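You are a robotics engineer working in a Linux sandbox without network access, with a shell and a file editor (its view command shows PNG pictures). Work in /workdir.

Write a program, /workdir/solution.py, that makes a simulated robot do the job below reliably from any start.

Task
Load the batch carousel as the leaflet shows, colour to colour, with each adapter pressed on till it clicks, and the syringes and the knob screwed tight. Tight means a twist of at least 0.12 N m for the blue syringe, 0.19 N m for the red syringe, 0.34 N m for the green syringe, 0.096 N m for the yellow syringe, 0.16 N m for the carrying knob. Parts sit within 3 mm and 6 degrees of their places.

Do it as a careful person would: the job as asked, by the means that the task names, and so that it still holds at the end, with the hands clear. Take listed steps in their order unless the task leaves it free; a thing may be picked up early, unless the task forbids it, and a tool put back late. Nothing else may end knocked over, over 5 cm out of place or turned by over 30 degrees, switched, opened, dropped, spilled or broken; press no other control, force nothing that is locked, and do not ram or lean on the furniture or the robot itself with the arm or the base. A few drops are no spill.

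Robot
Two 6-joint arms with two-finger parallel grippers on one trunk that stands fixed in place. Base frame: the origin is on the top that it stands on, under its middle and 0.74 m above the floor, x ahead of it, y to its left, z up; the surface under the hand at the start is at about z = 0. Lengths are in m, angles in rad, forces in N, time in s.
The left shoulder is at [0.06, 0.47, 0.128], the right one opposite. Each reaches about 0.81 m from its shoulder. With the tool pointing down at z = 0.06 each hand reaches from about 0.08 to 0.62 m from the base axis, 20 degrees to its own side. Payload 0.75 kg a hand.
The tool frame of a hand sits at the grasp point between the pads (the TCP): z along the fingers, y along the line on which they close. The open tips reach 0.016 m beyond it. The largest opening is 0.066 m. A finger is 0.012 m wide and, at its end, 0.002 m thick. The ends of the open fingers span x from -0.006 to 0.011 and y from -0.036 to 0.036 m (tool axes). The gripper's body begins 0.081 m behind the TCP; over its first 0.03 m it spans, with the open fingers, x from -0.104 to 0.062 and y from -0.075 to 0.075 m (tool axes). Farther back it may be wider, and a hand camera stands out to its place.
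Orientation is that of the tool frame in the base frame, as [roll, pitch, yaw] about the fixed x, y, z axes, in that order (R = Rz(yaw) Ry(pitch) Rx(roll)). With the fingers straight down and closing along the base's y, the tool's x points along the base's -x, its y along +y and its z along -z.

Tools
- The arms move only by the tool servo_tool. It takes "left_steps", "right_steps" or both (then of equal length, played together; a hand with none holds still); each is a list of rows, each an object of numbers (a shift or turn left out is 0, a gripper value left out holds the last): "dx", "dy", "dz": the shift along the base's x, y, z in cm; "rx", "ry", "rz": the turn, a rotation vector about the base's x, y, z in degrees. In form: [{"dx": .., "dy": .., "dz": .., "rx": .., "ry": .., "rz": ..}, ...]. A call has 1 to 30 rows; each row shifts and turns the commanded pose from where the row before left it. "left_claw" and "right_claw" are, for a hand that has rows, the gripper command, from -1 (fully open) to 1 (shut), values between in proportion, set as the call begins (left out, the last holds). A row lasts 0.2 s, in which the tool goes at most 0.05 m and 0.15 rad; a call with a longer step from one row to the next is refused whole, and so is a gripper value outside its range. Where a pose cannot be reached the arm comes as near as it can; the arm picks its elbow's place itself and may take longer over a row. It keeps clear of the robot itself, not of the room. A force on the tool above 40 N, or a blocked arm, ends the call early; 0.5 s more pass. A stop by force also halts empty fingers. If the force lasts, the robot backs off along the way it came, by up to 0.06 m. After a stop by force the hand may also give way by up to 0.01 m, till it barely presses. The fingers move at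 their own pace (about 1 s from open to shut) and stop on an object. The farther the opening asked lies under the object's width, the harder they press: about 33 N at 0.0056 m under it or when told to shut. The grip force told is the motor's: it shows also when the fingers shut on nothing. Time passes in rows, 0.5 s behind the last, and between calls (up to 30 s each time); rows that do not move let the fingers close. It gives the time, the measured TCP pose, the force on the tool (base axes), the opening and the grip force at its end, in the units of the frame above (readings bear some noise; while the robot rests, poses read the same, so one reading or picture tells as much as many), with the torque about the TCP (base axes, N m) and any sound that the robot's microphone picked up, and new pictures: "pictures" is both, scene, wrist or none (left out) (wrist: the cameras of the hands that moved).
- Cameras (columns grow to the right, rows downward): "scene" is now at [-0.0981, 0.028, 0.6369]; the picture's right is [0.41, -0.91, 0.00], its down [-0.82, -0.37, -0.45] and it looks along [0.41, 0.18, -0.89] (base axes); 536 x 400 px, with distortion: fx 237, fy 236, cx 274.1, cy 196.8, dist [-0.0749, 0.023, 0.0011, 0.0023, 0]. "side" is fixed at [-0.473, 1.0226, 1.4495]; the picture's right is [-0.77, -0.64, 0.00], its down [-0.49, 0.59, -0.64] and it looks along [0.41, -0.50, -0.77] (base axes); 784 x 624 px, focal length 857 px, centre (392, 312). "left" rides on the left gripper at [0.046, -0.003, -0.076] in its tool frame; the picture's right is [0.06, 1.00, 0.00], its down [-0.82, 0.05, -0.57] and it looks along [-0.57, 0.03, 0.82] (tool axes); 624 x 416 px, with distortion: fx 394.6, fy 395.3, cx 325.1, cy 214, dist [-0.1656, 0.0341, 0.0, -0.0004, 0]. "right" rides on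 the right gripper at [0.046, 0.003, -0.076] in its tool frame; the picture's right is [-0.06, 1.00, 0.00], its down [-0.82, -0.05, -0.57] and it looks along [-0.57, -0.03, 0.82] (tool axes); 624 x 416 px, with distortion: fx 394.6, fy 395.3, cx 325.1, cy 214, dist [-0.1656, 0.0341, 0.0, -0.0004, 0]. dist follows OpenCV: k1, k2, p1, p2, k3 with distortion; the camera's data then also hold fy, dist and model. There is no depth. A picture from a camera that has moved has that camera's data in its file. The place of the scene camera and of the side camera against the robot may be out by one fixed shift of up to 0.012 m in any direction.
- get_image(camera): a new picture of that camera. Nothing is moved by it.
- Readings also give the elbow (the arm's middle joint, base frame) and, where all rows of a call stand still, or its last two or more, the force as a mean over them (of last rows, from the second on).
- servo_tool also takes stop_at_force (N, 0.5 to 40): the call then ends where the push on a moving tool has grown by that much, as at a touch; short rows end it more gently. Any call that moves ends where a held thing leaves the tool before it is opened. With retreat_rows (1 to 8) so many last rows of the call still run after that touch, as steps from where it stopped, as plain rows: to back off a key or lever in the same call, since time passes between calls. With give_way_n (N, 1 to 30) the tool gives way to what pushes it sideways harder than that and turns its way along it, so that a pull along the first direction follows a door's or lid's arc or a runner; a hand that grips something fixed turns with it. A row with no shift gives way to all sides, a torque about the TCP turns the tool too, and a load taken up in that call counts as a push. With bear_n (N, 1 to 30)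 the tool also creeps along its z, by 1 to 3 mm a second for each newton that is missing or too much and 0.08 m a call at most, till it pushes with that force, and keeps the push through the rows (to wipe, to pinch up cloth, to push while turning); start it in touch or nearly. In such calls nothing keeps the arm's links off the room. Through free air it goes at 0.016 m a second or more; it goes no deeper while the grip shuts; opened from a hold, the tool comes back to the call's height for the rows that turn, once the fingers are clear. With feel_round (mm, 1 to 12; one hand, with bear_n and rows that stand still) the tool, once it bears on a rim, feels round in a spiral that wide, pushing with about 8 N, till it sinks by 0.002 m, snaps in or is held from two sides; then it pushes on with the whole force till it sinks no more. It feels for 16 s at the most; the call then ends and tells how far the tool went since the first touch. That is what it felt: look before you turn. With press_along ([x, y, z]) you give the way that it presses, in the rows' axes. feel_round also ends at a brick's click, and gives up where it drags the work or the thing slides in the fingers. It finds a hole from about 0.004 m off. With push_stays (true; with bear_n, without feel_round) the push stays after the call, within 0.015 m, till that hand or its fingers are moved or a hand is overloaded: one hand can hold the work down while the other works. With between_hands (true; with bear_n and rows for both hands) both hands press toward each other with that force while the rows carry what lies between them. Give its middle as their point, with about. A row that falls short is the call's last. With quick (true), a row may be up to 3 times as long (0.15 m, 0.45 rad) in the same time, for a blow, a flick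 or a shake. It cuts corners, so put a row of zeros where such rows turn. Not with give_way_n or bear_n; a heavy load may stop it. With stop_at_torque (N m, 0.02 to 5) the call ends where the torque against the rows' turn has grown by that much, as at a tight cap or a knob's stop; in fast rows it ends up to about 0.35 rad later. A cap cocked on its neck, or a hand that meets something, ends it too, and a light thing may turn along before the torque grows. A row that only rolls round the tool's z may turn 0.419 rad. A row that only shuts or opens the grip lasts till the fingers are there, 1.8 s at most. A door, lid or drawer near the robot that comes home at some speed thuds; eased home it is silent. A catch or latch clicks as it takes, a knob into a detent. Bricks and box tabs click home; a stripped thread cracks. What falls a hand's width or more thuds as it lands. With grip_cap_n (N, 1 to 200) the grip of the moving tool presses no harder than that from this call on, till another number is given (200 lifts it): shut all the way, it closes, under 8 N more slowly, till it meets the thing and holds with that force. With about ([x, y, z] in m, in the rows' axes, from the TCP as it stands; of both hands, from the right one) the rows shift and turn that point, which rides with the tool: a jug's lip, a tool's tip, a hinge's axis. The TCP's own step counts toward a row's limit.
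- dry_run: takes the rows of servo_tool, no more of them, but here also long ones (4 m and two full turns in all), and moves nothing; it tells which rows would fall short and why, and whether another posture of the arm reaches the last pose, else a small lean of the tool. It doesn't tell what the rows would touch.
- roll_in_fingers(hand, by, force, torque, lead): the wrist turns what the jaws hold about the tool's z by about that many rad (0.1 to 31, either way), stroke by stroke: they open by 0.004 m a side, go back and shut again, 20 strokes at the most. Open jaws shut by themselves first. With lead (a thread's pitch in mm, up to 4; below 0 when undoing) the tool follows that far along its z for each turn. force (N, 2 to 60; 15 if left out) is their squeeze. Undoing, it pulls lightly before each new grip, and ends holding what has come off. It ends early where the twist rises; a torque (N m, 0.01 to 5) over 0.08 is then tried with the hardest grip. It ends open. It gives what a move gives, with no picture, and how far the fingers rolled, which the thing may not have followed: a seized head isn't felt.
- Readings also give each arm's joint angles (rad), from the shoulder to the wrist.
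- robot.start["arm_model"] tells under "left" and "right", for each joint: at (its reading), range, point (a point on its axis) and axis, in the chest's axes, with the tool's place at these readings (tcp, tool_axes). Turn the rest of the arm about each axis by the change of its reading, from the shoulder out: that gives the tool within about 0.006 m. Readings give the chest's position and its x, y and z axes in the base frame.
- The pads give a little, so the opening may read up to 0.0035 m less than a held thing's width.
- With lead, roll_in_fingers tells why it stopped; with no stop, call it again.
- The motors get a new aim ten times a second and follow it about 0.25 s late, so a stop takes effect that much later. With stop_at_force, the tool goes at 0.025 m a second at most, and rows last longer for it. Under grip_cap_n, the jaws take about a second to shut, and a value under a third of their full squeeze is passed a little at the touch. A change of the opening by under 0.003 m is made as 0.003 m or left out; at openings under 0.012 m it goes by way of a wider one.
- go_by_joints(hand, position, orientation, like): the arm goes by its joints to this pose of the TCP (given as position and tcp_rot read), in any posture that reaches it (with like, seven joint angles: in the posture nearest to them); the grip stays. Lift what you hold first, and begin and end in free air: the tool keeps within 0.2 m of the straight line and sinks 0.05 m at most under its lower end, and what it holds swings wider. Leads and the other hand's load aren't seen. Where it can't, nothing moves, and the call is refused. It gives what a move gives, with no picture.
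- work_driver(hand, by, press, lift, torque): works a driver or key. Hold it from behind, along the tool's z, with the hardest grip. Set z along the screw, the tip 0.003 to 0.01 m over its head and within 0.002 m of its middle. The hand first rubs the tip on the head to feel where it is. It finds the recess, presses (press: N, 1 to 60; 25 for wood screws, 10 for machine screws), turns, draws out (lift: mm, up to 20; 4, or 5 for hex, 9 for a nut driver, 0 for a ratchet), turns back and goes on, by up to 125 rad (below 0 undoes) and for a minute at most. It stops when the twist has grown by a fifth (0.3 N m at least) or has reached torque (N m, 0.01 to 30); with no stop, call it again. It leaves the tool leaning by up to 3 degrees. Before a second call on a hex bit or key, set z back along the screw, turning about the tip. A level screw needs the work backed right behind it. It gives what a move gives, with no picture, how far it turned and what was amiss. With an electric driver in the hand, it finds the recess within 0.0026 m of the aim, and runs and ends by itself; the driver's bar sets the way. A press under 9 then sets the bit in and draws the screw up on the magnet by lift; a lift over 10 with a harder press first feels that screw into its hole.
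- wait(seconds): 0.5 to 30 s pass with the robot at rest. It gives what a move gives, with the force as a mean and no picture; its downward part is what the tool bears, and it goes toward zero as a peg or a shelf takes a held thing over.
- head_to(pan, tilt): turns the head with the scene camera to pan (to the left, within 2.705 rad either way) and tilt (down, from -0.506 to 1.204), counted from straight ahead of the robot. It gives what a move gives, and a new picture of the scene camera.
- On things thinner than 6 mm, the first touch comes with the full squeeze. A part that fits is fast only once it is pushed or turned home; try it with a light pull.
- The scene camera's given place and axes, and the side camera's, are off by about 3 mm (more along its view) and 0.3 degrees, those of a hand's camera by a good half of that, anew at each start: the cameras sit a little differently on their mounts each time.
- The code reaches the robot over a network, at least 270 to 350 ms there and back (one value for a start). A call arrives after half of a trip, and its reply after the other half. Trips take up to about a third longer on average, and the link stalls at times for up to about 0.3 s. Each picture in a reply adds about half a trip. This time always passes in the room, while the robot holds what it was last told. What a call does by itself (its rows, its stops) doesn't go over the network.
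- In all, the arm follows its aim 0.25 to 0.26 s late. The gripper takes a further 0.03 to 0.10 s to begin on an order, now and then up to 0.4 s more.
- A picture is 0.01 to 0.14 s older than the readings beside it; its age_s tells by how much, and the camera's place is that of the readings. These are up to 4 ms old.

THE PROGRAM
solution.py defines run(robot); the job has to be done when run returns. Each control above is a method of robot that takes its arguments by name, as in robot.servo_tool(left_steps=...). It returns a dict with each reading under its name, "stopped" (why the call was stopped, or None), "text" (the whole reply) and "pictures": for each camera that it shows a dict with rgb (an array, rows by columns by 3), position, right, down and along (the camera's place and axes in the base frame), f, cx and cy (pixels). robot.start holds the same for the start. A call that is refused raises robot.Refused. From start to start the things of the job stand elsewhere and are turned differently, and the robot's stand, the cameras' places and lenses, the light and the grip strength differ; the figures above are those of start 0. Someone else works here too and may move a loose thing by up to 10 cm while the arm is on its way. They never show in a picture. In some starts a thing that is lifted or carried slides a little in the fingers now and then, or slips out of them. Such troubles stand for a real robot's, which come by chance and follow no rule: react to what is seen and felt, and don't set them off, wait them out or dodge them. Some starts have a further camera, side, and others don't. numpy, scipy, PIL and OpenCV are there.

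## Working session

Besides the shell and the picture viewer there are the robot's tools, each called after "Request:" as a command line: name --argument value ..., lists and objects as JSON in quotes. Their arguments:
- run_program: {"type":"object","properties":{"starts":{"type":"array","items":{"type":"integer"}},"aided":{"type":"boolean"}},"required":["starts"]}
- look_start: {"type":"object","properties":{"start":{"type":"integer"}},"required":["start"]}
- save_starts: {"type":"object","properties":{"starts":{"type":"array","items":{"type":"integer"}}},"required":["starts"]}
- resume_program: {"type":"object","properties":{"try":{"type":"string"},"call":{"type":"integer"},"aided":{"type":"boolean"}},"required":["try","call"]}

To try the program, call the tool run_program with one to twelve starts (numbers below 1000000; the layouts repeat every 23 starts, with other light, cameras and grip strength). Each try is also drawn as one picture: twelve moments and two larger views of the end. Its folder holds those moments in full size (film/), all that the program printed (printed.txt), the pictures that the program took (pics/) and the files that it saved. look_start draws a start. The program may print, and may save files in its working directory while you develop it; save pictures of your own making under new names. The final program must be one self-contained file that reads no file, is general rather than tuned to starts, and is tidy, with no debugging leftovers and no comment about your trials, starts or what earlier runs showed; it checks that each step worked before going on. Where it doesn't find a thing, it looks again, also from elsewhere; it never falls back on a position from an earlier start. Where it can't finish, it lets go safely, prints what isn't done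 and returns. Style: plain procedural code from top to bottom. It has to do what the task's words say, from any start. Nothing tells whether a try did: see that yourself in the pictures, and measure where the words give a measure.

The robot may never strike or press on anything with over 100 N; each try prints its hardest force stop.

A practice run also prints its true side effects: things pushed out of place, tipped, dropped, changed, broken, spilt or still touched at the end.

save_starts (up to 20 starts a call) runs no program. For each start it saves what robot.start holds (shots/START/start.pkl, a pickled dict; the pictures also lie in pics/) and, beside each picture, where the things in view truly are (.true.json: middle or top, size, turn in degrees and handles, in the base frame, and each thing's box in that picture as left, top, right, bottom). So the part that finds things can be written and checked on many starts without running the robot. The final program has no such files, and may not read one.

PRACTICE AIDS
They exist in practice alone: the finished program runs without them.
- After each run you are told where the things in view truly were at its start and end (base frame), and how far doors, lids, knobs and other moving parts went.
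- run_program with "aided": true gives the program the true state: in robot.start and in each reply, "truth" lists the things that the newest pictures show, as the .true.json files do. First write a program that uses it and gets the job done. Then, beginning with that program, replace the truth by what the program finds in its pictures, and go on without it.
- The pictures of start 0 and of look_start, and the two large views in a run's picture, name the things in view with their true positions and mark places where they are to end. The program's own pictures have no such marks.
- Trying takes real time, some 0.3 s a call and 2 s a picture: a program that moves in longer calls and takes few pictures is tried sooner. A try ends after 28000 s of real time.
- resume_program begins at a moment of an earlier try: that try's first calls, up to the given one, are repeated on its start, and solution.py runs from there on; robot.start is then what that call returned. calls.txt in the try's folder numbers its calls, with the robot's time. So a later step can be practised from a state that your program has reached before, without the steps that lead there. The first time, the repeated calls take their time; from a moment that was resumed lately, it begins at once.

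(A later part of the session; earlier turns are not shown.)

```bash
cd /workdir; cat src/p4_arm.py src/p5_find.py
```

```text
# ---------------------------------------------------------------- the arms

SHOULDER = {"left": np.array([0.06, 0.47, 0.128]), "right": np.array([0.06, -0.47, 0.128])}
UPPER_ARM, FOREARM, HAND, CRANK = np.hypot(0.3, 0.06), 0.3, 0.1997, np.arctan2(0.06, 0.3)
JOINT_LOW = np.array([-2.9, -1.7, 0.42, -2.6, 0.2, -3.0])
JOINT_HIGH = np.array([2.9, 1.17, 2.95, 2.6, 2.1, 3.0])
JOINT_PLAY = np.array([3.5, 10.0, 7.5, 3.5, 3.5, 3.5]) / 1000
OPENING = 0.066
LENS, SIGHT = np.array([0.046, 0.0, -0.076]), unit([-0.33, 0, 0.94])

state = {}


class Trouble(Exception):
    """A step did not work out."""


def chain(hand, q):
    """The tool's pose at joint angles q, with a point on each joint's axis and the axes."""
    turret = rot_z(q[0])
    forearm = turret @ rot_y(q[1] + q[2])
    elbow = SHOULDER[hand] + UPPER_ARM * (turret @ rot_y(q[1] + CRANK))[:, 2]
    wrist = elbow + FOREARM * forearm[:, 2]
    rolled = forearm @ rot_z(q[3])
    R = rolled @ rot_y(q[4]) @ rot_z(q[5])
    return (frame(R, wrist + HAND * R[:, 2]), np.array([SHOULDER[hand], SHOULDER[hand], elbow, wrist, wrist, wrist]),
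            np.array([UP, turret[:, 1], turret[:, 1], forearm[:, 2], rolled[:, 1], R[:, 2]]))


def forward(hand, q):
    return chain(hand, q)[0]


def backward(hand, T):
    """Joint angles for a tool pose, elbow up; the arm is stretched where the pose is out of reach."""
    wrist = T[:3, 3] - HAND * T[:3, 2] - SHOULDER[hand]
    lean = np.arccos(wrist[2] / length(wrist))
    d = np.clip(length(wrist), 0.02, UPPER_ARM + FOREARM - 1e-6)
    shoulder = lean - np.arccos((UPPER_ARM ** 2 + d * d - FOREARM ** 2) / (2 * UPPER_ARM * d)) - CRANK
    forearm = lean + np.arccos((FOREARM ** 2 + d * d - UPPER_ARM ** 2) / (2 * FOREARM * d))
    M = (rot_z(heading(wrist)) @ rot_y(forearm)).T @ T[:3, :3]
    return np.array([heading(wrist), shoulder, forearm - shoulder, np.arctan2(M[1, 2], M[0, 2]),
                     np.arccos(np.clip(M[2, 2], -1, 1)), np.arctan2(M[2, 1], -M[2, 0])])


def told_pose(hand):
    reading = state["reading"]
    return frame(Rotation.from_euler("xyz", reading[hand + "_tcp_rot"]).as_matrix(), reading[hand + "_position"])


def joints(hand):
    return state["joints"][hand].copy()


def true_pose(hand, q, errors=None):
    """The tool's real pose at read joint angles. Errors: six joint offsets, the base's shift, the camera's seat."""
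    errors = state["errors"][hand] if errors is None else errors
    return moved(forward(hand, q + errors[:6]), errors[6:9])


def tool(hand):
    return true_pose(hand, joints(hand))


def joints_for(hand, T):
    errors = state["errors"][hand]
    q = backward(hand, moved(T, -errors[6:9])) - errors[:6]
    q[5] = wrap(q[5])
    return q


def in_range(q):
    return bool((q >= JOINT_LOW).all() and (q <= JOINT_HIGH).all())


def width(hand):
    return state["reading"][hand + "_width"]


def ask(control, **arguments):
    """Calls a control of the robot and keeps its readings."""
    reply = getattr(state["robot"], control)(**arguments)
    if "left_position" in reply:
        note_readings(reply)
    return reply


def note_readings(reply):
    state["reading"] = reply
    state["heard"] += str(reply.get("heard") or "")
    state["joints"] = {hand: backward(hand, told_pose(hand)) for hand in SHOULDER}


def aimed(hand):
    """The joint angles that the arm is commanded to; it rests a little off them."""
    return backward(hand, state["aim"][hand])


def play(hand, path, **options):
    """Leads the arm's command through a list of joint angles; tells whether the asked stop on torque ended it."""
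    rows = []
    for q in path:
        a, b = state["aim"][hand], forward(hand, q)
        step = np.r_[(b[:3, 3] - a[:3, 3]) * 100, np.degrees(rotvec(b[:3, :3] @ a[:3, :3].T))]
        count = int(max(length(step[:3]) / 4.9, length(step[3:]) / 8.5)) + 1
        rows += [dict(zip(("dx", "dy", "dz", "rx", "ry", "rz"), (step / count).tolist()))] * count
        state["aim"][hand] = b
    while rows:
        batch, rows = rows[:30], rows[30:]
        stopped = ask("servo_tool", **{hand + "_steps": batch}, pictures="none", **options)["stopped"]
        if stopped:
            state["aim"][hand] = told_pose(hand)
            if "stop_at_torque" in options and "torque" in stopped:
                return True
            raise Trouble(f"the {hand} arm was stopped: {stopped}")
    return False


def paced(hand, way, speed):
    """A dense list of joint angles thinned to one a row, easing in and out."""
    poses = [forward(hand, q) for q in way]
    cost = [max(length(b[:3, 3] - a[:3, 3]) / (0.2 * speed), length(rotvec(b[:3, :3] @ a[:3, :3].T)) / 0.135, 1e-6)
            for a, b in zip(poses, poses[1:])]
    passed = np.r_[0, np.cumsum(cost)]
    count = int(passed[-1]) + (3 if passed[-1] > 1 else 1)
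    rates = np.minimum(np.minimum(np.arange(count) + 1, count - np.arange(count)) / 3, 1)
    marks = np.r_[0, np.cumsum(rates)] / rates.sum() * passed[-1]
    return np.column_stack([np.interp(marks, passed, column) for column in np.transpose(way)])


def follow(hand, way, speed=0.2):
    """Moves along joint angles, leading each joint by its friction play and easing the lead off at the end."""
    path = paced(hand, way, speed)
    moving = np.ptp(path, axis=0) > 0.0009
    lead = np.sign(np.diff(path, axis=0)) * JOINT_PLAY * moving
    path[:, ~moving] = path[0, ~moving]
    path += aimed(hand) - path[0]
    play(hand, [*(path[1:] + lead), path[-1] + lead[-1], path[-1] + lead[-1], path[-1]])


def joint_line(a, b):
    return np.linspace(a, b, int(np.abs(b - a).max() / 0.08) + 2)


def straight_line(hand, a, b):
    """Joint angles that take the tool straight from joint angles a to b."""
    A, B = forward(hand, a), forward(hand, b)
    turn = rotvec(B[:3, :3] @ A[:3, :3].T)
    count = int(max(length(B[:3, 3] - A[:3, 3]) / 0.01, length(turn) / 0.08)) + 2
    return np.unwrap([backward(hand, frame(rot(turn * s) @ A[:3, :3], A[:3, 3] + s * (B[:3, 3] - A[:3, 3])))
                      for s in np.linspace(0, 1, count)], axis=0)


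def off_by(hand, T):
    """How far the tool is from a pose, in m; a degree counts as much as a millimetre."""
    miss = six(inv(tool(hand)) @ T)
    return max(length(miss[:3]), length(miss[3:]) * 0.057)


def go_straight(hand, T, speed=0.1, within=np.inf):
    """Moves straight to a pose; with `within`, corrects till the tool is that near.

    For a correction each joint backs off and arrives from the same side again, so that its friction acts alike."""
    goal = joints_for(hand, T)
    way = straight_line(hand, joints(hand), goal)
    follow(hand, way, speed)
    lead = JOINT_PLAY * np.where(way[-1] < way[-2], -1, 1)
    for _ in range(5):
        if off_by(hand, T) < within:
            break
        q = aimed(hand) + goal - joints(hand)
        play(hand, [q - lead, q - lead, q, q + lead, q + lead, q + lead, q])
        if "errs" in state: state["errs"].append(round(off_by(hand, T) * 1000, 1))  #DBG


def set_fingers(hand, opening):
    if opening == 0 or abs(width(hand) - opening) > 0.002:
        claw = float(np.clip(1 - 2 * opening / OPENING, -1, 1))
        ask("servo_tool", **{hand + "_steps": [{}], hand + "_claw": claw}, pictures="none")


def camera_pose(hand, view, errors=None):
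    errors = state["errors"][hand] if errors is None else errors
    return true_pose(hand, view["joints"], errors) @ small(errors[9:]) @ view["mount"]


def snap(hand):
    """A new picture of a hand's camera, with the camera's real pose in the tool's frame and in the room."""
    view = make_view(ask("get_image", camera=hand)["pictures"][hand])
    state["mounts"][hand].append(six(inv(told_pose(hand)) @ view["pose"]))
    view["mount"] = small(np.mean(state["mounts"][hand], axis=0))
    view["joints"] = state["joints"][hand] = backward(hand, view["pose"] @ inv(view["mount"]))
    view["pose"] = camera_pose(hand, view)
    view["in_tool"] = small(state["errors"][hand][9:]) @ view["mount"]
    view["free"] = distance_from_fingers(view, width(hand))
    return view


def looking_at(point, R, distance):
    """The tool pose with axes R that shows a point between the fingers, that far from the camera."""
    return frame(R, point - R @ (LENS + distance * SIGHT))


# ---------------------------------------------------------------- finding things in pictures

def colour_mask(image, c):
    """Where a picture shows one of the four paints."""
    tint = image - image.mean(-1, keepdims=True)
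    strength = length(tint)
    return (tint @ unit(TINT[c]) > 0.93 * strength) & (strength > 0.28 * image.mean(-1) + 6)


def on_level(view, pixels, height):
    """Where lines of sight meet a level."""
    sights, eye = rays(view, pixels) @ view["pose"][:3, :3].T, view["pose"][:3, 3]
    return eye + sights * (height - eye[2]) / np.minimum(sights[..., 2:], -1e-3)


def find_carousel(view):
    """The carousel's pose from its four rings anywhere in a picture, or None."""
    cell, xs, ys = 0.003, np.arange(-0.1, 0.8, 0.003), np.arange(-0.6, 0.8, 0.003)
    places = np.stack(np.broadcast_arrays(xs[:, None], ys[None], PLATE_TOP + 0.005), -1)
    plan = sample(view["image"], project(view, apply(inv(view["pose"]), places)))
    radius = np.hypot(*np.mgrid[-12:13, -12:13]) * cell
    ring, hole = np.abs(radius - 0.025) < 0.003, radius < 0.016
    rings = {colour: cv2.filter2D(colour_mask(plan, c).astype(np.float32), -1, ring / ring.sum() - hole / hole.sum())
             for colour, c in COLOURS.items()}
    best, pose = 0.0, None
    for yaw in np.radians(np.arange(0, 360, 4)):
        score = sum(np.roll(np.maximum(rings[colour], 0), -np.rint(rot_z(yaw) @ ring_place(colour) / cell)[:2].astype(int),
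                            (0, 1)) for colour in COLOURS)
        if score.max() > best:
            i, j = np.unravel_index(score.argmax(), score.shape)
            best, pose = score.max(), frame(rot_z(yaw), [xs[i], ys[j], 0])
    state["dbg"] = best  #DBG
    return pose if best > 1.1 else None


def resting_pose(kind, middle, yaw, lean):
    """The pose of a part that has its paint's middle at a point and leans toward a heading."""
    R = rot_z(yaw) @ rot_y(lean)
    return frame(R, middle - MIDDLE[kind] * R[:, 2])


def middle_of(kind, pose):
    return apply(pose, UP * MIDDLE[kind])


def share_in_sight(view, kind, pose):
    """How much of a part lies within the picture and not behind the fingers."""
    pixels = project(view, apply(inv(view["pose"]) @ pose, skin_of(kind)[::5]))
    inside = (pixels > 3).all(1) & (pixels < np.array(view["free"].shape[::-1]) - 4).all(1)
    return (inside & (sample(view["free"], pixels) > 3)).mean()


def shifted_onto(view, kind, colour, pose, reach):
    """A pose shifted on its level so that the outline lies best on the picture, and the contrast along it."""
    seen, bodies = inv(view["pose"]) @ pose, bodies_of(kind, colour)
    turn, contrast = best_turn(view, placed(seen, bodies), len(bodies), reach)
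    middle = middle_of(kind, pose)
    return moved(pose, on_level(view, project(view, middle_of(kind, turn @ seen)), middle[2]) - middle), contrast


def fit_resting(view, kind, colour, pose, others=(), give=0.001):
    """Fits a resting part to a picture; a lying one may also be higher or lower by about `give`."""
    lying = 0.02 < lean_of(pose) < 3.12
    spread = [0.005, 0.005, give, 20 * give, 20 * give, 0.1] if lying else [0.005, 0.005, 0.0002, 0, 0, 0]
    return fit_pose(view, bodies_of(kind, colour), pose, frame(None, middle_of(kind, pose)), spread, others)


def blobs(view, c):
    """Middles of the patches of a paint, or of black."""
    if c == BLACK:
        dark = view["image"].max(2) < 0.5 * np.median(view["image"][view["free"] > 0])
        mask = dark & (np.ptp(view["image"], axis=2) < 12) & (view["free"] > 3)
    else:
        mask = colour_mask(view["image"], c)
    mask = cv2.morphologyEx(mask.astype(np.uint8), cv2.MORPH_OPEN, np.ones((4, 4)))
    density = cv2.GaussianBlur(mask.astype(np.float32), (0, 0), 7)
    density += cv2.GaussianBlur(density, (0, 0), 10) / 10
    peaks = (density == cv2.dilate(density, np.ones((21, 21)))) & (density > 0.25)
    return np.argwhere(peaks)[:, ::-1].astype(float)


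def explain(view, pixel, colour, rests, others):
    """The part, of (kind, lean, height) rests, that best explains a patch of paint: its quality, kind and pose."""
    guesses = [(0.0, None, None)]
    for kind, lean, height in rests:
        middle = on_level(view, pixel, height)
        poses = [resting_pose(kind, middle, yaw, np.radians(lean)) for yaw in (angles(20) if lean % 180 else [0])]
        tries = [shifted_onto(view, kind, colour, pose, 9 if lean % 180 else 15)
                 for pose in poses if share_in_sight(view, kind, pose) > 0.7]
        for pose, _ in sorted(tries, key=lambda t: -t[1])[:2]:
            pose, quality, count = fit_resting(view, kind, colour, pose, others)
            guesses.append((quality * share_in_sight(view, kind, pose) * min(count / 25, 1), kind, pose))
    return max(guesses, key=lambda guess: guess[0])


def features(view):
    """Lines of sight of a picture's distinct spots, in the room's axes, with their descriptions."""
    grey = np.clip(view["image"].mean(2), 0, 255).astype(np.uint8)
    spots, looks = cv2.SIFT_create(contrastThreshold=0.02).detectAndCompute(grey, (view["free"] > 6).astype(np.uint8))
    sights = unit(rays(view, np.array([spot.pt for spot in spots]).reshape(-1, 2)) @ view["pose"][:3, :3].T)
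    return view["pose"][:3, 3], sights, looks


def triangulate(first, second):
    """Points that two pictures' features have in common."""
    (a, u, look_a), (b, v, look_b) = first, second
    if min(len(u), len(v)) < 2:
        return np.zeros((0, 3))
    pairs = np.array([(m.queryIdx, m.trainIdx) for m, n in cv2.BFMatcher().knnMatch(look_a, look_b, k=2)
                      if m.distance < 0.75 * n.distance], int).reshape(-1, 2)
    u, v = u[pairs[:, 0]], v[pairs[:, 1]]
    across = np.cross(u, v)
    square = np.maximum((across ** 2).sum(1), 1e-9)
    s, t = (np.cross(b - a, v) * across).sum(1) / square, (np.cross(b - a, u) * across).sum(1) / square
    good = (np.abs(unit(across) @ (b - a)) < 0.003) & (square > 0.01) & (np.minimum(s, t) > 0.1) & (s < 0.8)
    return (a + s[:, None] * u)[good]


def upright_things(points):
    """Points on the leaflets, filled in from the planes that many seen points lie in, and on other tall things."""
    points, filled, random = points[points[:, 2] > 0.03], [], np.random.default_rng(0)
    while len(points) > 60:
        triples = points[random.integers(len(points), size=(600, 3))]
        normals = unit(np.cross(triples[:, 1] - triples[:, 0], triples[:, 2] - triples[:, 0]))
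        within = np.abs(points @ normals.T - (triples[:, 0] * normals).sum(1)) < 0.005
        within &= (np.abs(normals[:, 2]) < 0.7) & (length(normals) > 0.5)
        chosen = within[:, within.sum(0).argmax()]
        board = densest_group(points[chosen])
        if len(board) < 60:
            break
        centre = board.mean(0)
        normal = np.linalg.svd(board - centre, full_matrices=False)[2][2]
        across = unit(np.cross(UP, normal))
        slope = np.cross(normal, across)
        u, v = (board - centre) @ across, (board - centre) @ slope
        filled += [centre + a * across + b * slope for a in np.arange(u.min() - 0.02, u.max() + 0.025, 0.008)
                   for b in np.arange(-centre[2] / slope[2], v.max() + 0.025, 0.008)]
        points = points[~chosen]
    points = points[points[:, 2] > 0.065]
    crowded = (cdist(points, points) < 0.02).sum(1) > 5
    return np.vstack([np.reshape(filled, (-1, 3)), points[crowded]])


def densest_group(points):
    """The points that hang together with the most crowded one."""
    near = cdist(points, points) < 0.045
    near &= near.sum(1) > 4
    group = near[near.sum(1).argmax()] if len(points) else np.zeros(0, bool)
    for _ in range(20):
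        group = near[group].any(0)
    return points[group]
```

```bash
cd /workdir; cat src/p6_plan.py src/p7_survey.py
```

```text
# ---------------------------------------------------------------- what is where

def seat_of(part):
    """A part's pose when it is in place."""
    place = ring_place(part["colour"])[:2] if part["colour"] else (0, 0)
    return state["carousel"] @ frame(None, [*place, SEAT[part["kind"]]])


def pose_of(part):
    """Where a part is believed to be, or None."""
    if part["hand"]:
        return tool(part["hand"]) @ inv(part["grip"])
    return seat_of(part) if part["seated"] else part["pose"]


def load_of(hand):
    return next((part for part in state["parts"] if part["hand"] == hand), None)


def other(hand):
    return "right" if hand == "left" else "left"


def known_parts(without):
    return [part for part in state["parts"] + state["sockets"]
            if pose_of(part) is not None and not any(part is skipped for skipped in without)]


def known_bodies(*without):
    """The carousel and the parts, as they may hide each other in a picture."""
    return placed(state["carousel"], CAROUSEL) + [
        body for part in known_parts(without) for body in placed(pose_of(part), bodies_of(part["kind"], part["colour"]))]


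# ---------------------------------------------------------------- keeping clear

ROBOT_POINTS = points_on(
    [(solid((48, 0, BLACK), (48, 70, BLACK), (30, 80, BLACK), (30, 500, BLACK)), frame(rot_y(-0.15)))]
    + [(solid((105, 20, BLACK), (65, 25, BLACK), (50, 160, BLACK)), frame(None, point * [1, 1, 0]))
       for point in SHOULDER.values()])
FARTHEST = np.array([0.7, 0.65])
NOWHERE = np.array([[0, 0, 9.0, 0]])


@cache
def hand_spheres(millimetres):
    """Spheres (x, y, z, radius) that fill a gripper opened so far, in its tool frame."""
    spheres = [(x, y, -0.1, 0.023) for x in (-0.015, 0.015) for y in np.linspace(-0.056, 0.056, 5)]
    spheres += [(-0.078, 0, -0.107, 0.034), (-0.045, 0, -0.12, 0.03), (0.047, 0, -0.09, 0.021),
                (0, 0, -0.135, 0.042), (0, 0, -0.17, 0.042)]
    back = 0.001
    while back < 0.08:
        radius = 0.001 + 0.25 * back
        breadth = min(0.006 + 0.36 * back, 0.026) - radius
        spheres += [(x * breadth, side * (millimetres / 2000 + 0.04 * back + radius), 0.016 - back, radius)
                    for x in (-1, 0, 1) for side in (-1, 1)]
        back += 0.002 + radius
    return np.array(spheres)


def hand_shape(opening, part=None):
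    """The spheres of a gripper and of the part that it holds."""
    spheres = hand_spheres(round(opening * 1000))
    if part is None:
        return spheres
    points = apply(inv(part["grip"]), skin_of(part["kind"])[::9])
    return np.vstack([spheres, np.column_stack([points, np.full(len(points), 0.002)])])


def arm_spheres(hand, q, shape):
    """The spheres of a hand and its forearm in the room."""
    errors = state["errors"][hand]
    T, points, _ = chain(hand, q + errors[:6])
    centres = np.vstack([apply(T, shape[:, :3]), np.linspace(points[2], points[3], 6)]) + errors[6:9]
    return np.column_stack([centres, np.r_[shape[:, 3], [0.04] * 6]])


def surroundings(*without):
    """A search tree of points on all that stands about."""
    points = [ROBOT_POINTS, state["upright"], points_on(placed(state["carousel"], CAROUSEL))]
    points += [apply(pose_of(part), skin_of(part["kind"])) for part in known_parts(without) if not part["hand"]]
    return cKDTree(np.vstack(points), balanced_tree=False)


def clearance(hand, way, shape, room, floor, other_arm=None):
    """For each set of joint angles, the least gap to the room, the other arm and the floor, which counts threefold."""
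    if other_arm is None:
        other_arm = arm_spheres(other(hand), joints(other(hand)), hand_shape(width(other(hand)), load_of(other(hand))))
    spheres = np.vstack([arm_spheres(hand, q, shape) for q in way])
    centres = spheres[:, :3]
    gaps = np.min([room.query(centres, distance_upper_bound=0.07)[0], (FARTHEST - centres[:, :2]).min(1),
                   (cdist(centres, other_arm[:, :3]) - other_arm[:, 3]).min(1)], axis=0) - spheres[:, 3]
    return np.minimum(gaps, 3 * (centres[:, 2] - spheres[:, 3] - floor)).reshape(len(way), -1).min(1)


def cheapest(options, surcharge, limit):
    """Of (cost, ...) options the one that is cheapest with its surcharge, which takes longer to work out, or None."""
    choice = None
    for cost, *option in sorted(options, key=lambda option: option[0]):
        if cost >= limit:
            break
        total = cost + surcharge(*option)
        if total < limit:
            limit, choice = total, option
    state["dbg"] = limit  #DBG
    return choice


def strain(way):
    """A cost for joint angles near their limits; endless beyond them."""
    margin = np.minimum(np.array(way) - JOINT_LOW, JOINT_HIGH - np.array(way)).min(0)
    if margin.min() < 0 or np.ptp(way, axis=0).max() > 1.5:
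        return np.inf
    return np.exp(-margin / 0.2) @ [0.5, 0.5, 0.8, 0.5, 0.3, 0.2] + 0.02 * abs(way[0][5])


def hardship(hand, poses, shape, room, floor, wanted, other_arm=None):
    """A cost for taking tool poses: for strained joints, and for gaps narrower than wanted."""
    way = [joints_for(hand, T) for T in poses]
    cost = strain(way)
    if cost == np.inf:
        return cost
    return cost + 1.5 * max(1 - clearance(hand, way, shape, room, floor, other_arm).min() / wanted, 0) ** 2


def detours(hand, start, goal):
    """Lists of stops from start to goal: the direct one, and many by way of random higher places."""
    random = np.random.default_rng(1)
    yield [start, goal]
    for _, shares in product(range(60), ((0.5,), (0,), (1,), (0, 1), (0, 0.5, 1))):
        size, stops = random.uniform(0.02, 0.16), [start]
        for share in shares:
            q = start + share * (goal - start)
            shift = size * random.normal([0, 0, 0.7], 0.4)
            stop = np.r_[backward(hand, moved(forward(hand, q), shift))[:5], q[5]]
            stops.append(np.clip(stop, JOINT_LOW, JOINT_HIGH))
        yield stops + [goal]


def travel(hand, goal):
    """Moves an arm and its load to joint angles by a way that keeps clear of everything."""
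    ends, room, shape = np.array([joints(hand), goal]), surroundings(), hand_shape(width(hand), load_of(hand))
    end_gaps = clearance(hand, ends, shape, room, 0.012)
    weights = np.array([1, 1, 1, 0.5, 0.5, 0.1])

    def risk(stops):
        way = np.vstack([joint_line(a, b) for a, b in zip(stops, stops[1:])])
        needed = np.minimum((end_gaps - 0.004 + 0.05 * cdist(way * weights, ends * weights)).min(1), 0.025)
        return 200 * max((needed - clearance(hand, way, shape, room, 0.012)).max(), 0)

    direct = length((ends[1] - ends[0]) * weights)
    routes = [(length(np.diff(stops, axis=0) * weights).sum() - direct + 0.1 * (len(stops) - 2), stops)
              for stops in detours(hand, *ends)]
    route = cheapest(routes, risk, 4)
    if route is None:
        raise Trouble(f"no clear way for the {hand} arm")
    if len(route[0]) > 2: print("   detour", hand, len(route[0]), round(state["dbg"], 2), (end_gaps * 1000).round())  #DBG
    for stop in route[0][1:]:
        follow(hand, joint_line(joints(hand), stop))


def travel_to(hand, T):
    travel(hand, joints_for(hand, T))


# ---------------------------------------------------------------- calibration

def over_table(hand, turn, reach, pitch=0, look=0):
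    """Joint angles that hold a hand high over the table: its arm is turned, and it looks aside, by so many degrees."""
    R = pointing(np.radians(turn + look), np.radians(pitch))
    return joints_for(hand, frame(R, SHOULDER[hand] + reach * level(np.radians(turn)) + UP * 0.125))


def aside(hand):
    return over_table(hand, 0 if hand == "left" else 35, 0.24)


def step_aside(hand):
    if np.abs(joints(hand) - aside(hand)).max() > 0.1:
        travel(hand, aside(hand))


def carousel_poses(hand, centre):
    """Tool poses that show the carousel from many sides; the right hand has to look from afar."""
    yaw = heading(centre - SHOULDER[hand])
    if hand == "left":
        return [looking_at(centre, pointing(yaw + np.radians(turn), np.radians(pitch)), distance)
                for turn, pitch, distance in ((0, 0, 0.28), (0, -22, 0.24), (90, -25, 0.25), (90, 20, 0.25),
                                              (0, 20, 0.25), (-90, 20, 0.25), (-90, -25, 0.25))]
    poses = []
    for turn, pitch, spin in ((0, 23, 0), (-15, 26, 60), (0, 36, 0), (12, 26, -60)):
        R = pointing(yaw + np.radians(turn), np.radians(pitch)) @ rot(SIGHT * np.radians(spin))
        choices = [looking_at(centre, R, distance) for distance in np.arange(0.3, 0.6, 0.02)]
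        poses += [T for T in choices if in_range(joints_for(hand, T))][:1]
    return poses


def fit_errors(hand, sightings):
    """Fits an arm's errors to sightings of the carousel. The left arm defines the room, so it also places the carousel."""
    if hand == "left":
        spread = np.r_[0, 0.008, 0.008, [0.05] * 3, 0, 0, 0.003, [0.002] * 3, [0.003] * 3, 0.02, 0.02, 0, 0, 0, 0.05]
    else:
        spread = np.r_[0.02, 0.006, 0.006, [0.05] * 3, 0.008, 0.008, 0.003, [0.002] * 3, [0.003] * 3, [0] * 6]
    noise = np.array([0.0004] * 3 + [0.002] * 3) * (1 if hand == "left" else 2)

    def misses(x):
        carousel = inv(state["carousel"] @ small((x * spread)[15:]))
        return np.array([six(carousel @ camera_pose(hand, view, (x * spread)[:15]) @ T) / noise for view, T in sightings])

    x = least_squares(lambda x: np.r_[misses(x).ravel(), x], np.zeros(21), loss="soft_l1", f_scale=2).x
    print("calibrated", hand, len(sightings), np.sqrt((misses(x) ** 2).mean()).round(2))  #DBG
    state["errors"][hand] = (x * spread)[:15]
    state["carousel"] = state["carousel"] @ small((x * spread)[15:])


def calibrate(hand):
    """Finds where a hand and its camera really are against their readings; tells whether that worked."""
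    sightings = []
    for T in carousel_poses(hand, state["carousel"][:3, 3] + UP * 0.024):
        follow(hand, joint_line(joints(hand), joints_for(hand, T)))
        tag("cal")  #DBG
        view = snap(hand)
        seen, quality = carousel_in_view(view, inv(view["pose"]) @ state["carousel"])
        if quality > 0.65:
            sightings.append(({"joints": view["joints"], "mount": view["mount"]}, seen))
    follow(hand, joint_line(joints(hand), aside(hand)))
    if len(sightings) >= 3:
        fit_errors(hand, sightings)
    return len(sightings) >= 3


# ---------------------------------------------------------------- looking for parts

SURVEY = {"left": [(0, 0.2, 20, -90), (-40, 0.2, 20, -90), (-70, 0.32, 20, -90), (-50, 0.38, 0, -90), (-40, 0.38, 10, 0),
                   (-25, 0.28, 15, 0), (-10, 0.36, 20, 0), (-10, 0.32, 0, 45), (-60, 0.26, 0, 45), (-120, 0.2, 20, 90),
                   (-50, 0.2, 20, 90), (-40, 0.32, 0, 90), (-20, 0.2, 10, 90)],
          "right": [(24, 0.28, 20, 0), (36, 0.42, 0, 0), (44, 0.44, 10, 0), (44, 0.44, 0, 45), (44, 0.32, 10, 45),
                    (60, 0.26, 0, 45)]}


def new_part(kind, colour=None):
    return {"name": f"{colour} {kind}" if colour else kind, "kind": kind, "colour": colour, "pose": None, "merit": 0,
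            "last seen": None, "hand": None, "seated": False, "tight": False, "done": False, "failures": 0}


def scan(view, wanted, fallen):
    """Looks for loose parts in a picture and keeps the best sighting of each; `fallen` allows any rest."""
    wanted = [part for part in wanted if part["merit"] < 0.7]
    for colour in dict.fromkeys(part["colour"] for part in wanted):
        parts = {part["kind"]: part for part in wanted if part["colour"] == colour}
        c, others = COLOURS.get(colour, BLACK), known_bodies(*wanted)
        rests = [(kind, *rest) for kind in parts for rest in RESTS[kind][:None if fallen or kind == "syringe" else 1]]
        pixels = blobs(view, c)
        for pixel in pixels[cast_rays(rays(view, pixels), placed(inv(view["pose"]), others))[1] != c]:
            spot = on_level(view, pixel, 0.015)
            distance = length(spot - view["pose"][:3, 3])
            if distance > 0.56 or spot[1] < -0.33:
                continue
            on_plate = length(spot - state["carousel"][:3, 3]) < PLATE_RADIUS
            quality, kind, pose = explain(view, pixel, colour, [
                (kind, lean, height + PLATE_TOP * on_plate) for kind, lean, height in rests], others)
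            if "log" in state: state["log"].append((quality, kind, colour, spot, distance))  #DBG
            if quality > 0.62 and quality - 0.5 * distance > parts[kind]["merit"]:
                parts[kind].update(pose=pose, merit=quality - 0.5 * distance)


def scan_sockets(view):
    """Adds the rack's sockets that a picture shows."""
    for pixel in blobs(view, BLACK):
        spot = on_level(view, pixel, MIDDLE["socket"])
        if length(spot - view["pose"][:3, 3]) < 0.5 and all(length(spot - s["pose"][:3, 3]) > 0.038 for s in state["sockets"]):
            quality, _, pose = explain(view, pixel, None, [("socket", *RESTS["socket"][0])], [])
            if quality > 0.68:
                state["sockets"].append(dict(new_part("socket"), pose=pose))


def survey():
    """Looks the table over with both hands: for the parts, and for what stands in the way."""
    points = []
    for hand, stops in SURVEY.items():
        earlier = []
        for stop in stops:
            follow(hand, joint_line(joints(hand), over_table(hand, *stop)))
            tag("survey")  #DBG
            view = snap(hand)
            scan_sockets(view)
            scan(view, state["parts"], False)
            earlier.append(features(view))
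            points += [triangulate(before, earlier[-1]) for before in earlier[:-1]]
        follow(hand, joint_line(joints(hand), aside(hand)))
    state["upright"] = upright_things(np.vstack(points))


def look_at(point, count):
    """Pictures of a place from up to so many sides, one after the other, each by the hand that suits."""
    room, shape, used = surroundings(), hand_shape(OPENING), []
    for _ in range(count):
        options = []
        for hand, turn, pitch, distance in product(SHOULDER, angles(45), np.radians([-20, 0, 20, 35]), (0.24, 0.3, 0.38)):
            T = looking_at(point, pointing(heading(point - SHOULDER[hand]) + turn, pitch), distance)
            sight = T[:3, :3] @ SIGHT
            if not load_of(hand) and all(length(sight - before) > 0.3 for before in used):
                options.append((3 * (distance - 0.24) + 1 + sight[2], hand, T))
        choice = cheapest(options, lambda hand, T: hardship(hand, [T], shape, room, 0.02, 0.03, NOWHERE), 1.6)
        if choice is None:
            return
        hand, T = choice
        used.append(T[:3, :3] @ SIGHT)
        step_aside(other(hand))
        travel_to(hand, T)
        set_fingers(hand, OPENING)
        tag("look")  #DBG
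        yield snap(hand)


def look_everywhere():
    for hand, stops in SURVEY.items():
        step_aside(other(hand))
        for stop in stops:
            travel(hand, over_table(hand, *stop))
            tag("everywhere")  #DBG
            yield snap(hand)


def lose(part):
    """Forgets where a part is, but for the place where it was last seen."""
    part.update({"last seen": middle_of(part["kind"], pose_of(part)) * [1, 1, 0], "pose": None, "merit": 0,
                 "hand": None, "seated": False})


def search(part):
    """Looks for a part around where it was last seen, then all over the table."""
    near = look_at(part["last seen"], 4) if part["last seen"] is not None else []
    for views in (near, look_everywhere()):
        for view in views:
            scan(view, [part], True)
            if part["merit"] > 0.6:
                break
        if part["pose"] is not None:
            print("   found", part["name"], (middle_of(part["kind"], part["pose"]) * 1000).round(), np.degrees(lean_of(part["pose"])).round(), round(part["merit"], 2))  #DBG
            return
    raise Trouble(f"the {part['name']} is nowhere to be seen")


def still_there(view, part, reach=18):
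    """Fits a loose part anew to a near picture; tells whether it was found about where it was believed to be."""
    kind, colour, others = part["kind"], part["colour"], known_bodies(part)
    pose = shifted_onto(view, kind, colour, part["pose"], reach)[0]
    for give in (0.003, 0.001):
        pose, quality, count = fit_resting(view, kind, colour, pose, others, give)
    print("   see", part["name"], ((middle_of(kind, pose) - middle_of(kind, part["pose"])) * 1000).round(1), round(middle_of(kind, pose)[2] * 1000, 1), np.degrees(lean_of(pose)).round(), round(quality, 2), count)  #DBG
    if quality > 0.55 and count > 30:
        part["pose"] = pose
    return quality > 0.55 and count > 30
```

```bash
cd /workdir; cat src/p8_moves.py
```

```text
# ---------------------------------------------------------------- picking up and setting down

# Where parts are gripped: the place along the axis and the thickness there. The best side grip comes first.
TOP_GRIP = {"knob": (0.056, 0.03), "cup": (0.016, 0.042), "vial": (0.03, 0.03), "adapter": (0.008, 0.0285),
            "syringe": (0.076, 0.019), "stack": (0.076, 0.019)}
BARREL_GRIPS = [(along, 0.017) for along in (0.028, 0.04, 0.02, 0.058)]
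SIDE_GRIPS = {"knob": [(0.009, 0.0206), (0.033, 0.018), (0.057, 0.03)], "syringe": BARREL_GRIPS, "stack": BARREL_GRIPS}
STAND_OFF = 0.065
STEEPEST = np.radians(52)


def grip_at(along, tilt, spin, depth=0.01):
    """A tool pose in a part's frame that closes across the axis, `depth` beyond the TCP; tilt 0 is from the top."""
    R = pointing(spin, tilt)
    return frame(R, UP * along - depth * R[:, 2])


def slant(T):
    """The angle between a tool's fingers and the way down."""
    return np.pi - lean_of(T)


def closes_on(hand, thickness):
    """Shuts the fingers; tells whether they hold something of that thickness."""
    set_fingers(hand, 0)
    return -0.005 < width(hand) - thickness < 0.002


def take(hand, part, pose):
    part.update(hand=hand, grip=inv(pose) @ tool(hand), width=width(hand), seated=False)


def let_go(hand, back=STAND_OFF):
    """Opens the fingers a little and draws them back."""
    set_fingers(hand, min(width(hand) + 0.014, OPENING))
    go_straight(hand, backed(tool(hand), back))


def plan_pick(part):
    """The hand, the grip, the part's thickness there and the opening with which a loose part is best taken."""
    kind, pose, room = part["kind"], part["pose"], surroundings(part)
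    slender = kind in SIDE_GRIPS
    floor = max(apply(pose, skin_of(kind))[:, 2].min(), 0) if abs(pose[2, 2]) < 0.9 else 0
    options = []
    for tilt, spin in product(angles(15), angles(15)):
        lean = slant(pose @ frame(pointing(spin, tilt)))
        if lean > STEEPEST or (slender and abs(np.sin(tilt)) < 0.7):
            continue
        cost = 0.6 * lean + (abs(abs(tilt) - np.pi / 2) if slender else abs(tilt))
        for (rank, (along, thickness)), depth, spare, hand in product(
                enumerate(SIDE_GRIPS.get(kind, [TOP_GRIP[kind]])), (0.01, 0.013), (0.014, 0.007), SHOULDER):
            extra = 0.15 * rank + 80 * (depth - 0.01) + 30 * (0.014 - spare) + 1.0 * ((hand == "left") == slender)
            extra += 1.0 * (slender and along > 0.05)
            options.append((cost + extra, hand, grip_at(along, tilt, spin, depth), thickness, thickness + spare))

    def surcharge(hand, grip, _, opening):
        T = pose @ grip
        poses = [T, backed(T, 0.012), backed(T, 0.03), backed(T, STAND_OFF), raised(T, 0.025), raised(T, 0.05)]
        return hardship(hand, poses, hand_shape(opening), room, floor, 0.008, NOWHERE)

    plan = cheapest(options, surcharge, 6)
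    if plan is None:
        raise Trouble(f"no way to grip the {part['name']}")
    return plan


def pick_up(part):
    """Finds a loose part, looks at it from near, takes it and lifts it."""
    for _ in range(5):
        if part["pose"] is None:
            search(part)
        hand, grip, thickness, opening = plan_pick(part)
        step_aside(other(hand))
        travel_to(hand, backed(part["pose"] @ grip, STAND_OFF))
        set_fingers(hand, OPENING)
        tag("over " + part["name"])  #DBG
        view = snap(hand)
        if not still_there(view, part):
            lose(part)
            scan(view, [part], True)
            continue
        chosen, grip, thickness, opening = plan_pick(part)
        T = part["pose"] @ grip
        if chosen == hand and off_by(hand, backed(T, STAND_OFF)) < 0.035:
            break
    else:
        raise Trouble(f"the {part['name']} could not be approached")
    print("   pick", hand, "cost", round(state["dbg"], 2), "slant", np.degrees(slant(T)).round(), "open", round(opening * 1000), state["robot"].n)  #DBG
    set_fingers(hand, opening)
    go_straight(hand, backed(T, 0.05))
    go_straight(hand, backed(T, 0.022), within=0.0015)
    tag("near " + part["name"])  #DBG
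    if not still_there(snap(hand), part, 9):
        lose(part)
        raise Trouble(f"the {part['name']} has moved")
    go_straight(hand, part["pose"] @ grip, speed=0.05, within=0.0015)
    if not closes_on(hand, thickness):
        print("   width", width(hand))  #DBG
        lose(part)
        raise Trouble(f"the {part['name']} was not gripped")
    take(hand, part, part["pose"])
    go_straight(hand, raised(tool(hand), 0.05))


def look_at_load(part):
    """Measures how a part really sits in the fingers; gives the picture."""
    hand, bodies = part["hand"], bodies_of(part["kind"], part["colour"])
    tag("held " + part["name"])  #DBG
    view = snap(hand)
    pivot = tool(hand) @ frame(None, UP * 0.008)
    kept = fit_pose(view, bodies, pose_of(part), pivot, [0.002] * 3 + [0.008, 0.008, 0.004], reaches=(6, 4, 2))
    slid = fit_pose(view, bodies, pose_of(part), pivot, [0.004, 0.002, 0.004, 0.01, 0.08, 0.01], reaches=(24, 14, 8, 5, 3, 2))
    pose, quality, count = slid if slid[1] > kept[1] + 0.08 else kept
    print("   held", show(six(inv(pivot) @ pose @ inv(pose_of(part)) @ pivot)).round(1), round(kept[1], 2), round(slid[1], 2), count, "width", width(hand), state["reading"][hand + "_grasp_force"])  #DBG
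    if quality > 0.45 and count > 30:
        take(hand, part, pose)
    return view


def plan_set_down(part):
    """The pose in which a held part is best put on the table, where the hand that takes it next reaches it well."""
    hand, kind, room = part["hand"], part["kind"], surroundings()
    for lean, height in RESTS[kind]:
        rest = resting_pose(kind, UP * height, 0, np.radians(lean))
        rest = min((spun(rest, spin) for spin in angles(5)), key=lambda pose: slant(pose @ part["grip"]))
        if slant(rest @ part["grip"]) < STEEPEST + 0.1:
            break
    taker = "right" if kind in SIDE_GRIPS else "left"
    rest = moved(rest, -(rest @ part["grip"])[:3, 3] * [1, 1, 0])
    options = []
    for spot in np.mgrid[0.1:0.37:0.03, -0.1:0.4:0.03, 0:1].reshape(3, -1).T:
        cost = 12 * max(length((spot - SHOULDER[taker])[:2]) - 0.48, 0) + length(spot - tool(hand)[:3, 3])
        if room.query(spot + UP * 0.015)[0] > 0.035:
            options += [(cost, frame(rot_z(yaw), spot) @ rest) for yaw in angles(30)]
    shape = hand_shape(width(hand) + 0.014, part)

    def surcharge(pose):
        T = pose @ part["grip"]
        return hardship(hand, [T, raised(T, 0.04), backed(T, STAND_OFF)], shape, room, -0.02, 0.03, NOWHERE)

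    plan = cheapest(options, surcharge, 5)
    if plan is None:
        raise Trouble(f"no room to put the {part['name']} down")
    return plan[0]


def set_down(part):
    hand, pose = part["hand"], plan_set_down(part)
    print("   set down", (pose[:3, 3] * 1000).round(), np.degrees(lean_of(pose)).round(), round(state["dbg"], 2))  #DBG
    step_aside(other(hand))
    travel_to(hand, raised(pose @ part["grip"], 0.04))
    go_straight(hand, raised(pose @ part["grip"], 0.008), within=0.0015)
    go_straight(hand, raised(pose @ part["grip"], -0.001), speed=0.03)
    part.update(hand=None, pose=pose)
    let_go(hand)


# ---------------------------------------------------------------- both hands on one part

def plan_meeting(part, grips, opening):
    """A pose in the air for a held part, and one of the grips, with which the other hand reaches it well; or None."""
    holder, taker, room = part["hand"], other(part["hand"]), surroundings()
    random, options = np.random.default_rng(2), []
    for _ in range(4000):
        yaw, lean, spin = random.uniform([0.6, 0.2, -np.pi], [2.6, 1.2, np.pi])
        pose = frame(rot_z(yaw) @ rot_y(lean) @ rot_z(spin), random.uniform([0.2, -0.12, 0.13], [0.36, 0.08, 0.24]))
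        grip = grips[random.integers(len(grips))]
        q = {holder: joints_for(holder, pose @ part["grip"]), taker: joints_for(taker, pose @ grip)}
        if in_range(q["left"]) and in_range(q["right"]):
            options.append((strain([q["left"]]) + strain([q["right"]]) + 0.08 * (q["left"][5] + np.pi), pose, grip))

    def surcharge(pose, grip):
        held, T = pose @ part["grip"], pose @ grip
        holding = arm_spheres(holder, joints_for(holder, held), hand_shape(width(holder) + 0.014))
        poses = [T, backed(T, 0.03), backed(T, STAND_OFF)]
        return (hardship(holder, [held, backed(held, STAND_OFF)], hand_shape(width(holder), part), room, 0.03, 0.035, NOWHERE)
                + hardship(taker, poses, hand_shape(opening), room, 0.03, 0.035, NOWHERE)
                + 3 * max(1 - clearance(taker, [joints_for(taker, T)], hand_shape(opening), room, 0, holding)[0] / 0.006, 0))

    return cheapest(options, surcharge, 3.5)


def meet(part, grips, opening):
    """Brings the other hand's open fingers around a held part; gives the part's pose as that hand sees it, or None."""
    holder, taker, plan = part["hand"], other(part["hand"]), plan_meeting(part, grips, opening)
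    if plan is None:
        return None
    pose, grip = plan
    print("   meet", (pose[:3, 3] * 1000).round(), np.degrees([heading(pose[:3, 2]), lean_of(pose)]).round(), round(state["dbg"], 2), state["robot"].n)  #DBG
    step_aside(taker)
    set_fingers(taker, OPENING)
    travel_to(holder, pose @ part["grip"])
    go_straight(holder, pose @ part["grip"])
    look_at_load(part)
    pose = pose_of(part)
    travel_to(taker, backed(pose @ grip, STAND_OFF))
    for back in (0.03, 0):
        tag("meet " + part["name"])  #DBG
        before = pose  #DBG
        pose, quality, count = fit_pose(snap(taker), bodies_of(part["kind"], part["colour"]), pose, pose @ grip,
                                        [0.005] * 3 + [0.02] * 3, reaches=(20, 12, 8, 5, 3, 2))
        print("   air", show(six(inv(before @ grip) @ pose @ grip)).round(1), round(quality, 2), count)  #DBG
        if quality < 0.35 or count < 30:
            raise Trouble(f"the {taker} hand does not see the {part['name']} in the {holder} hand")
        if not back:
            set_fingers(taker, opening)
        go_straight(taker, backed(pose @ grip, back), speed=0.06, within=0.001)
    return pose


def flange_width(turn):
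    """The opening that is read on a syringe's flange, turned so far from its flats."""
    across, along = np.abs(np.cos(turn)), np.abs(np.sin(turn))
    return np.maximum(0.019 * across + 0.012 * along, 0.008 * across + 0.03 * along) - 0.003


def closes_on_flats():
    """Shuts the left fingers on a syringe's flange, turning by feel till they lie on its flats."""
    start, felt, turn = joints("left")[5], [], 0.0
    for _ in range(5):
        if closes_on("left", TOP_GRIP["syringe"][1] - 0.002) or width("left") < 0.01:
            break
        print("   flange", np.degrees(turn).round(), width("left"))  #DBG
        felt.append((turn, width("left")))
        turn = min((a for a in angles(4) / 2 if abs(start + a) < JOINT_HIGH[5]),
                   key=lambda a: sum((flange_width(tried - a) - read) ** 2 for tried, read in felt))
        set_fingers("left", 0.042)
        turn_wrist(start + turn)
    return 0.012 < width("left") < 0.019


def turn_wrist(angle, pace=0.14, **options):
    """Rolls the left hand to an angle of its last joint, so many rad a row; tells whether a stop on torque ended it."""
    start = aimed("left")
    path = np.linspace(start, np.r_[start[:5], angle], int(abs(angle - start[5]) / pace) + 2)
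    return play("left", path[1:], **options)


def hand_over(part):
    """Passes a slender part to the other hand: the left takes it from the top, the right from the side."""
    giver, taker, kind = part["hand"], other(part["hand"]), part["kind"]
    along, thickness = TOP_GRIP[kind] if taker == "left" else SIDE_GRIPS[kind][0]
    tilts = [0] if taker == "left" else [-np.pi / 2, np.pi / 2]
    on_flange = taker == "left" and kind != "knob"
    spins = [-np.pi / 2, np.pi / 2] if on_flange else angles(15)
    pose = meet(part, [grip_at(along, tilt, spin) for tilt in tilts for spin in spins], 0.042)
    if pose is None:
        return False
    if not (closes_on_flats() if on_flange else closes_on(taker, thickness)):
        raise Trouble(f"the {taker} hand did not get hold of the {part['name']}")
    if on_flange:
        pose = spun(pose, heading(pose[:3, :3].T @ tool("left")[:3, 1]))
    take(taker, part, pose)
    let_go(giver)
    step_aside(giver)
    return True
```

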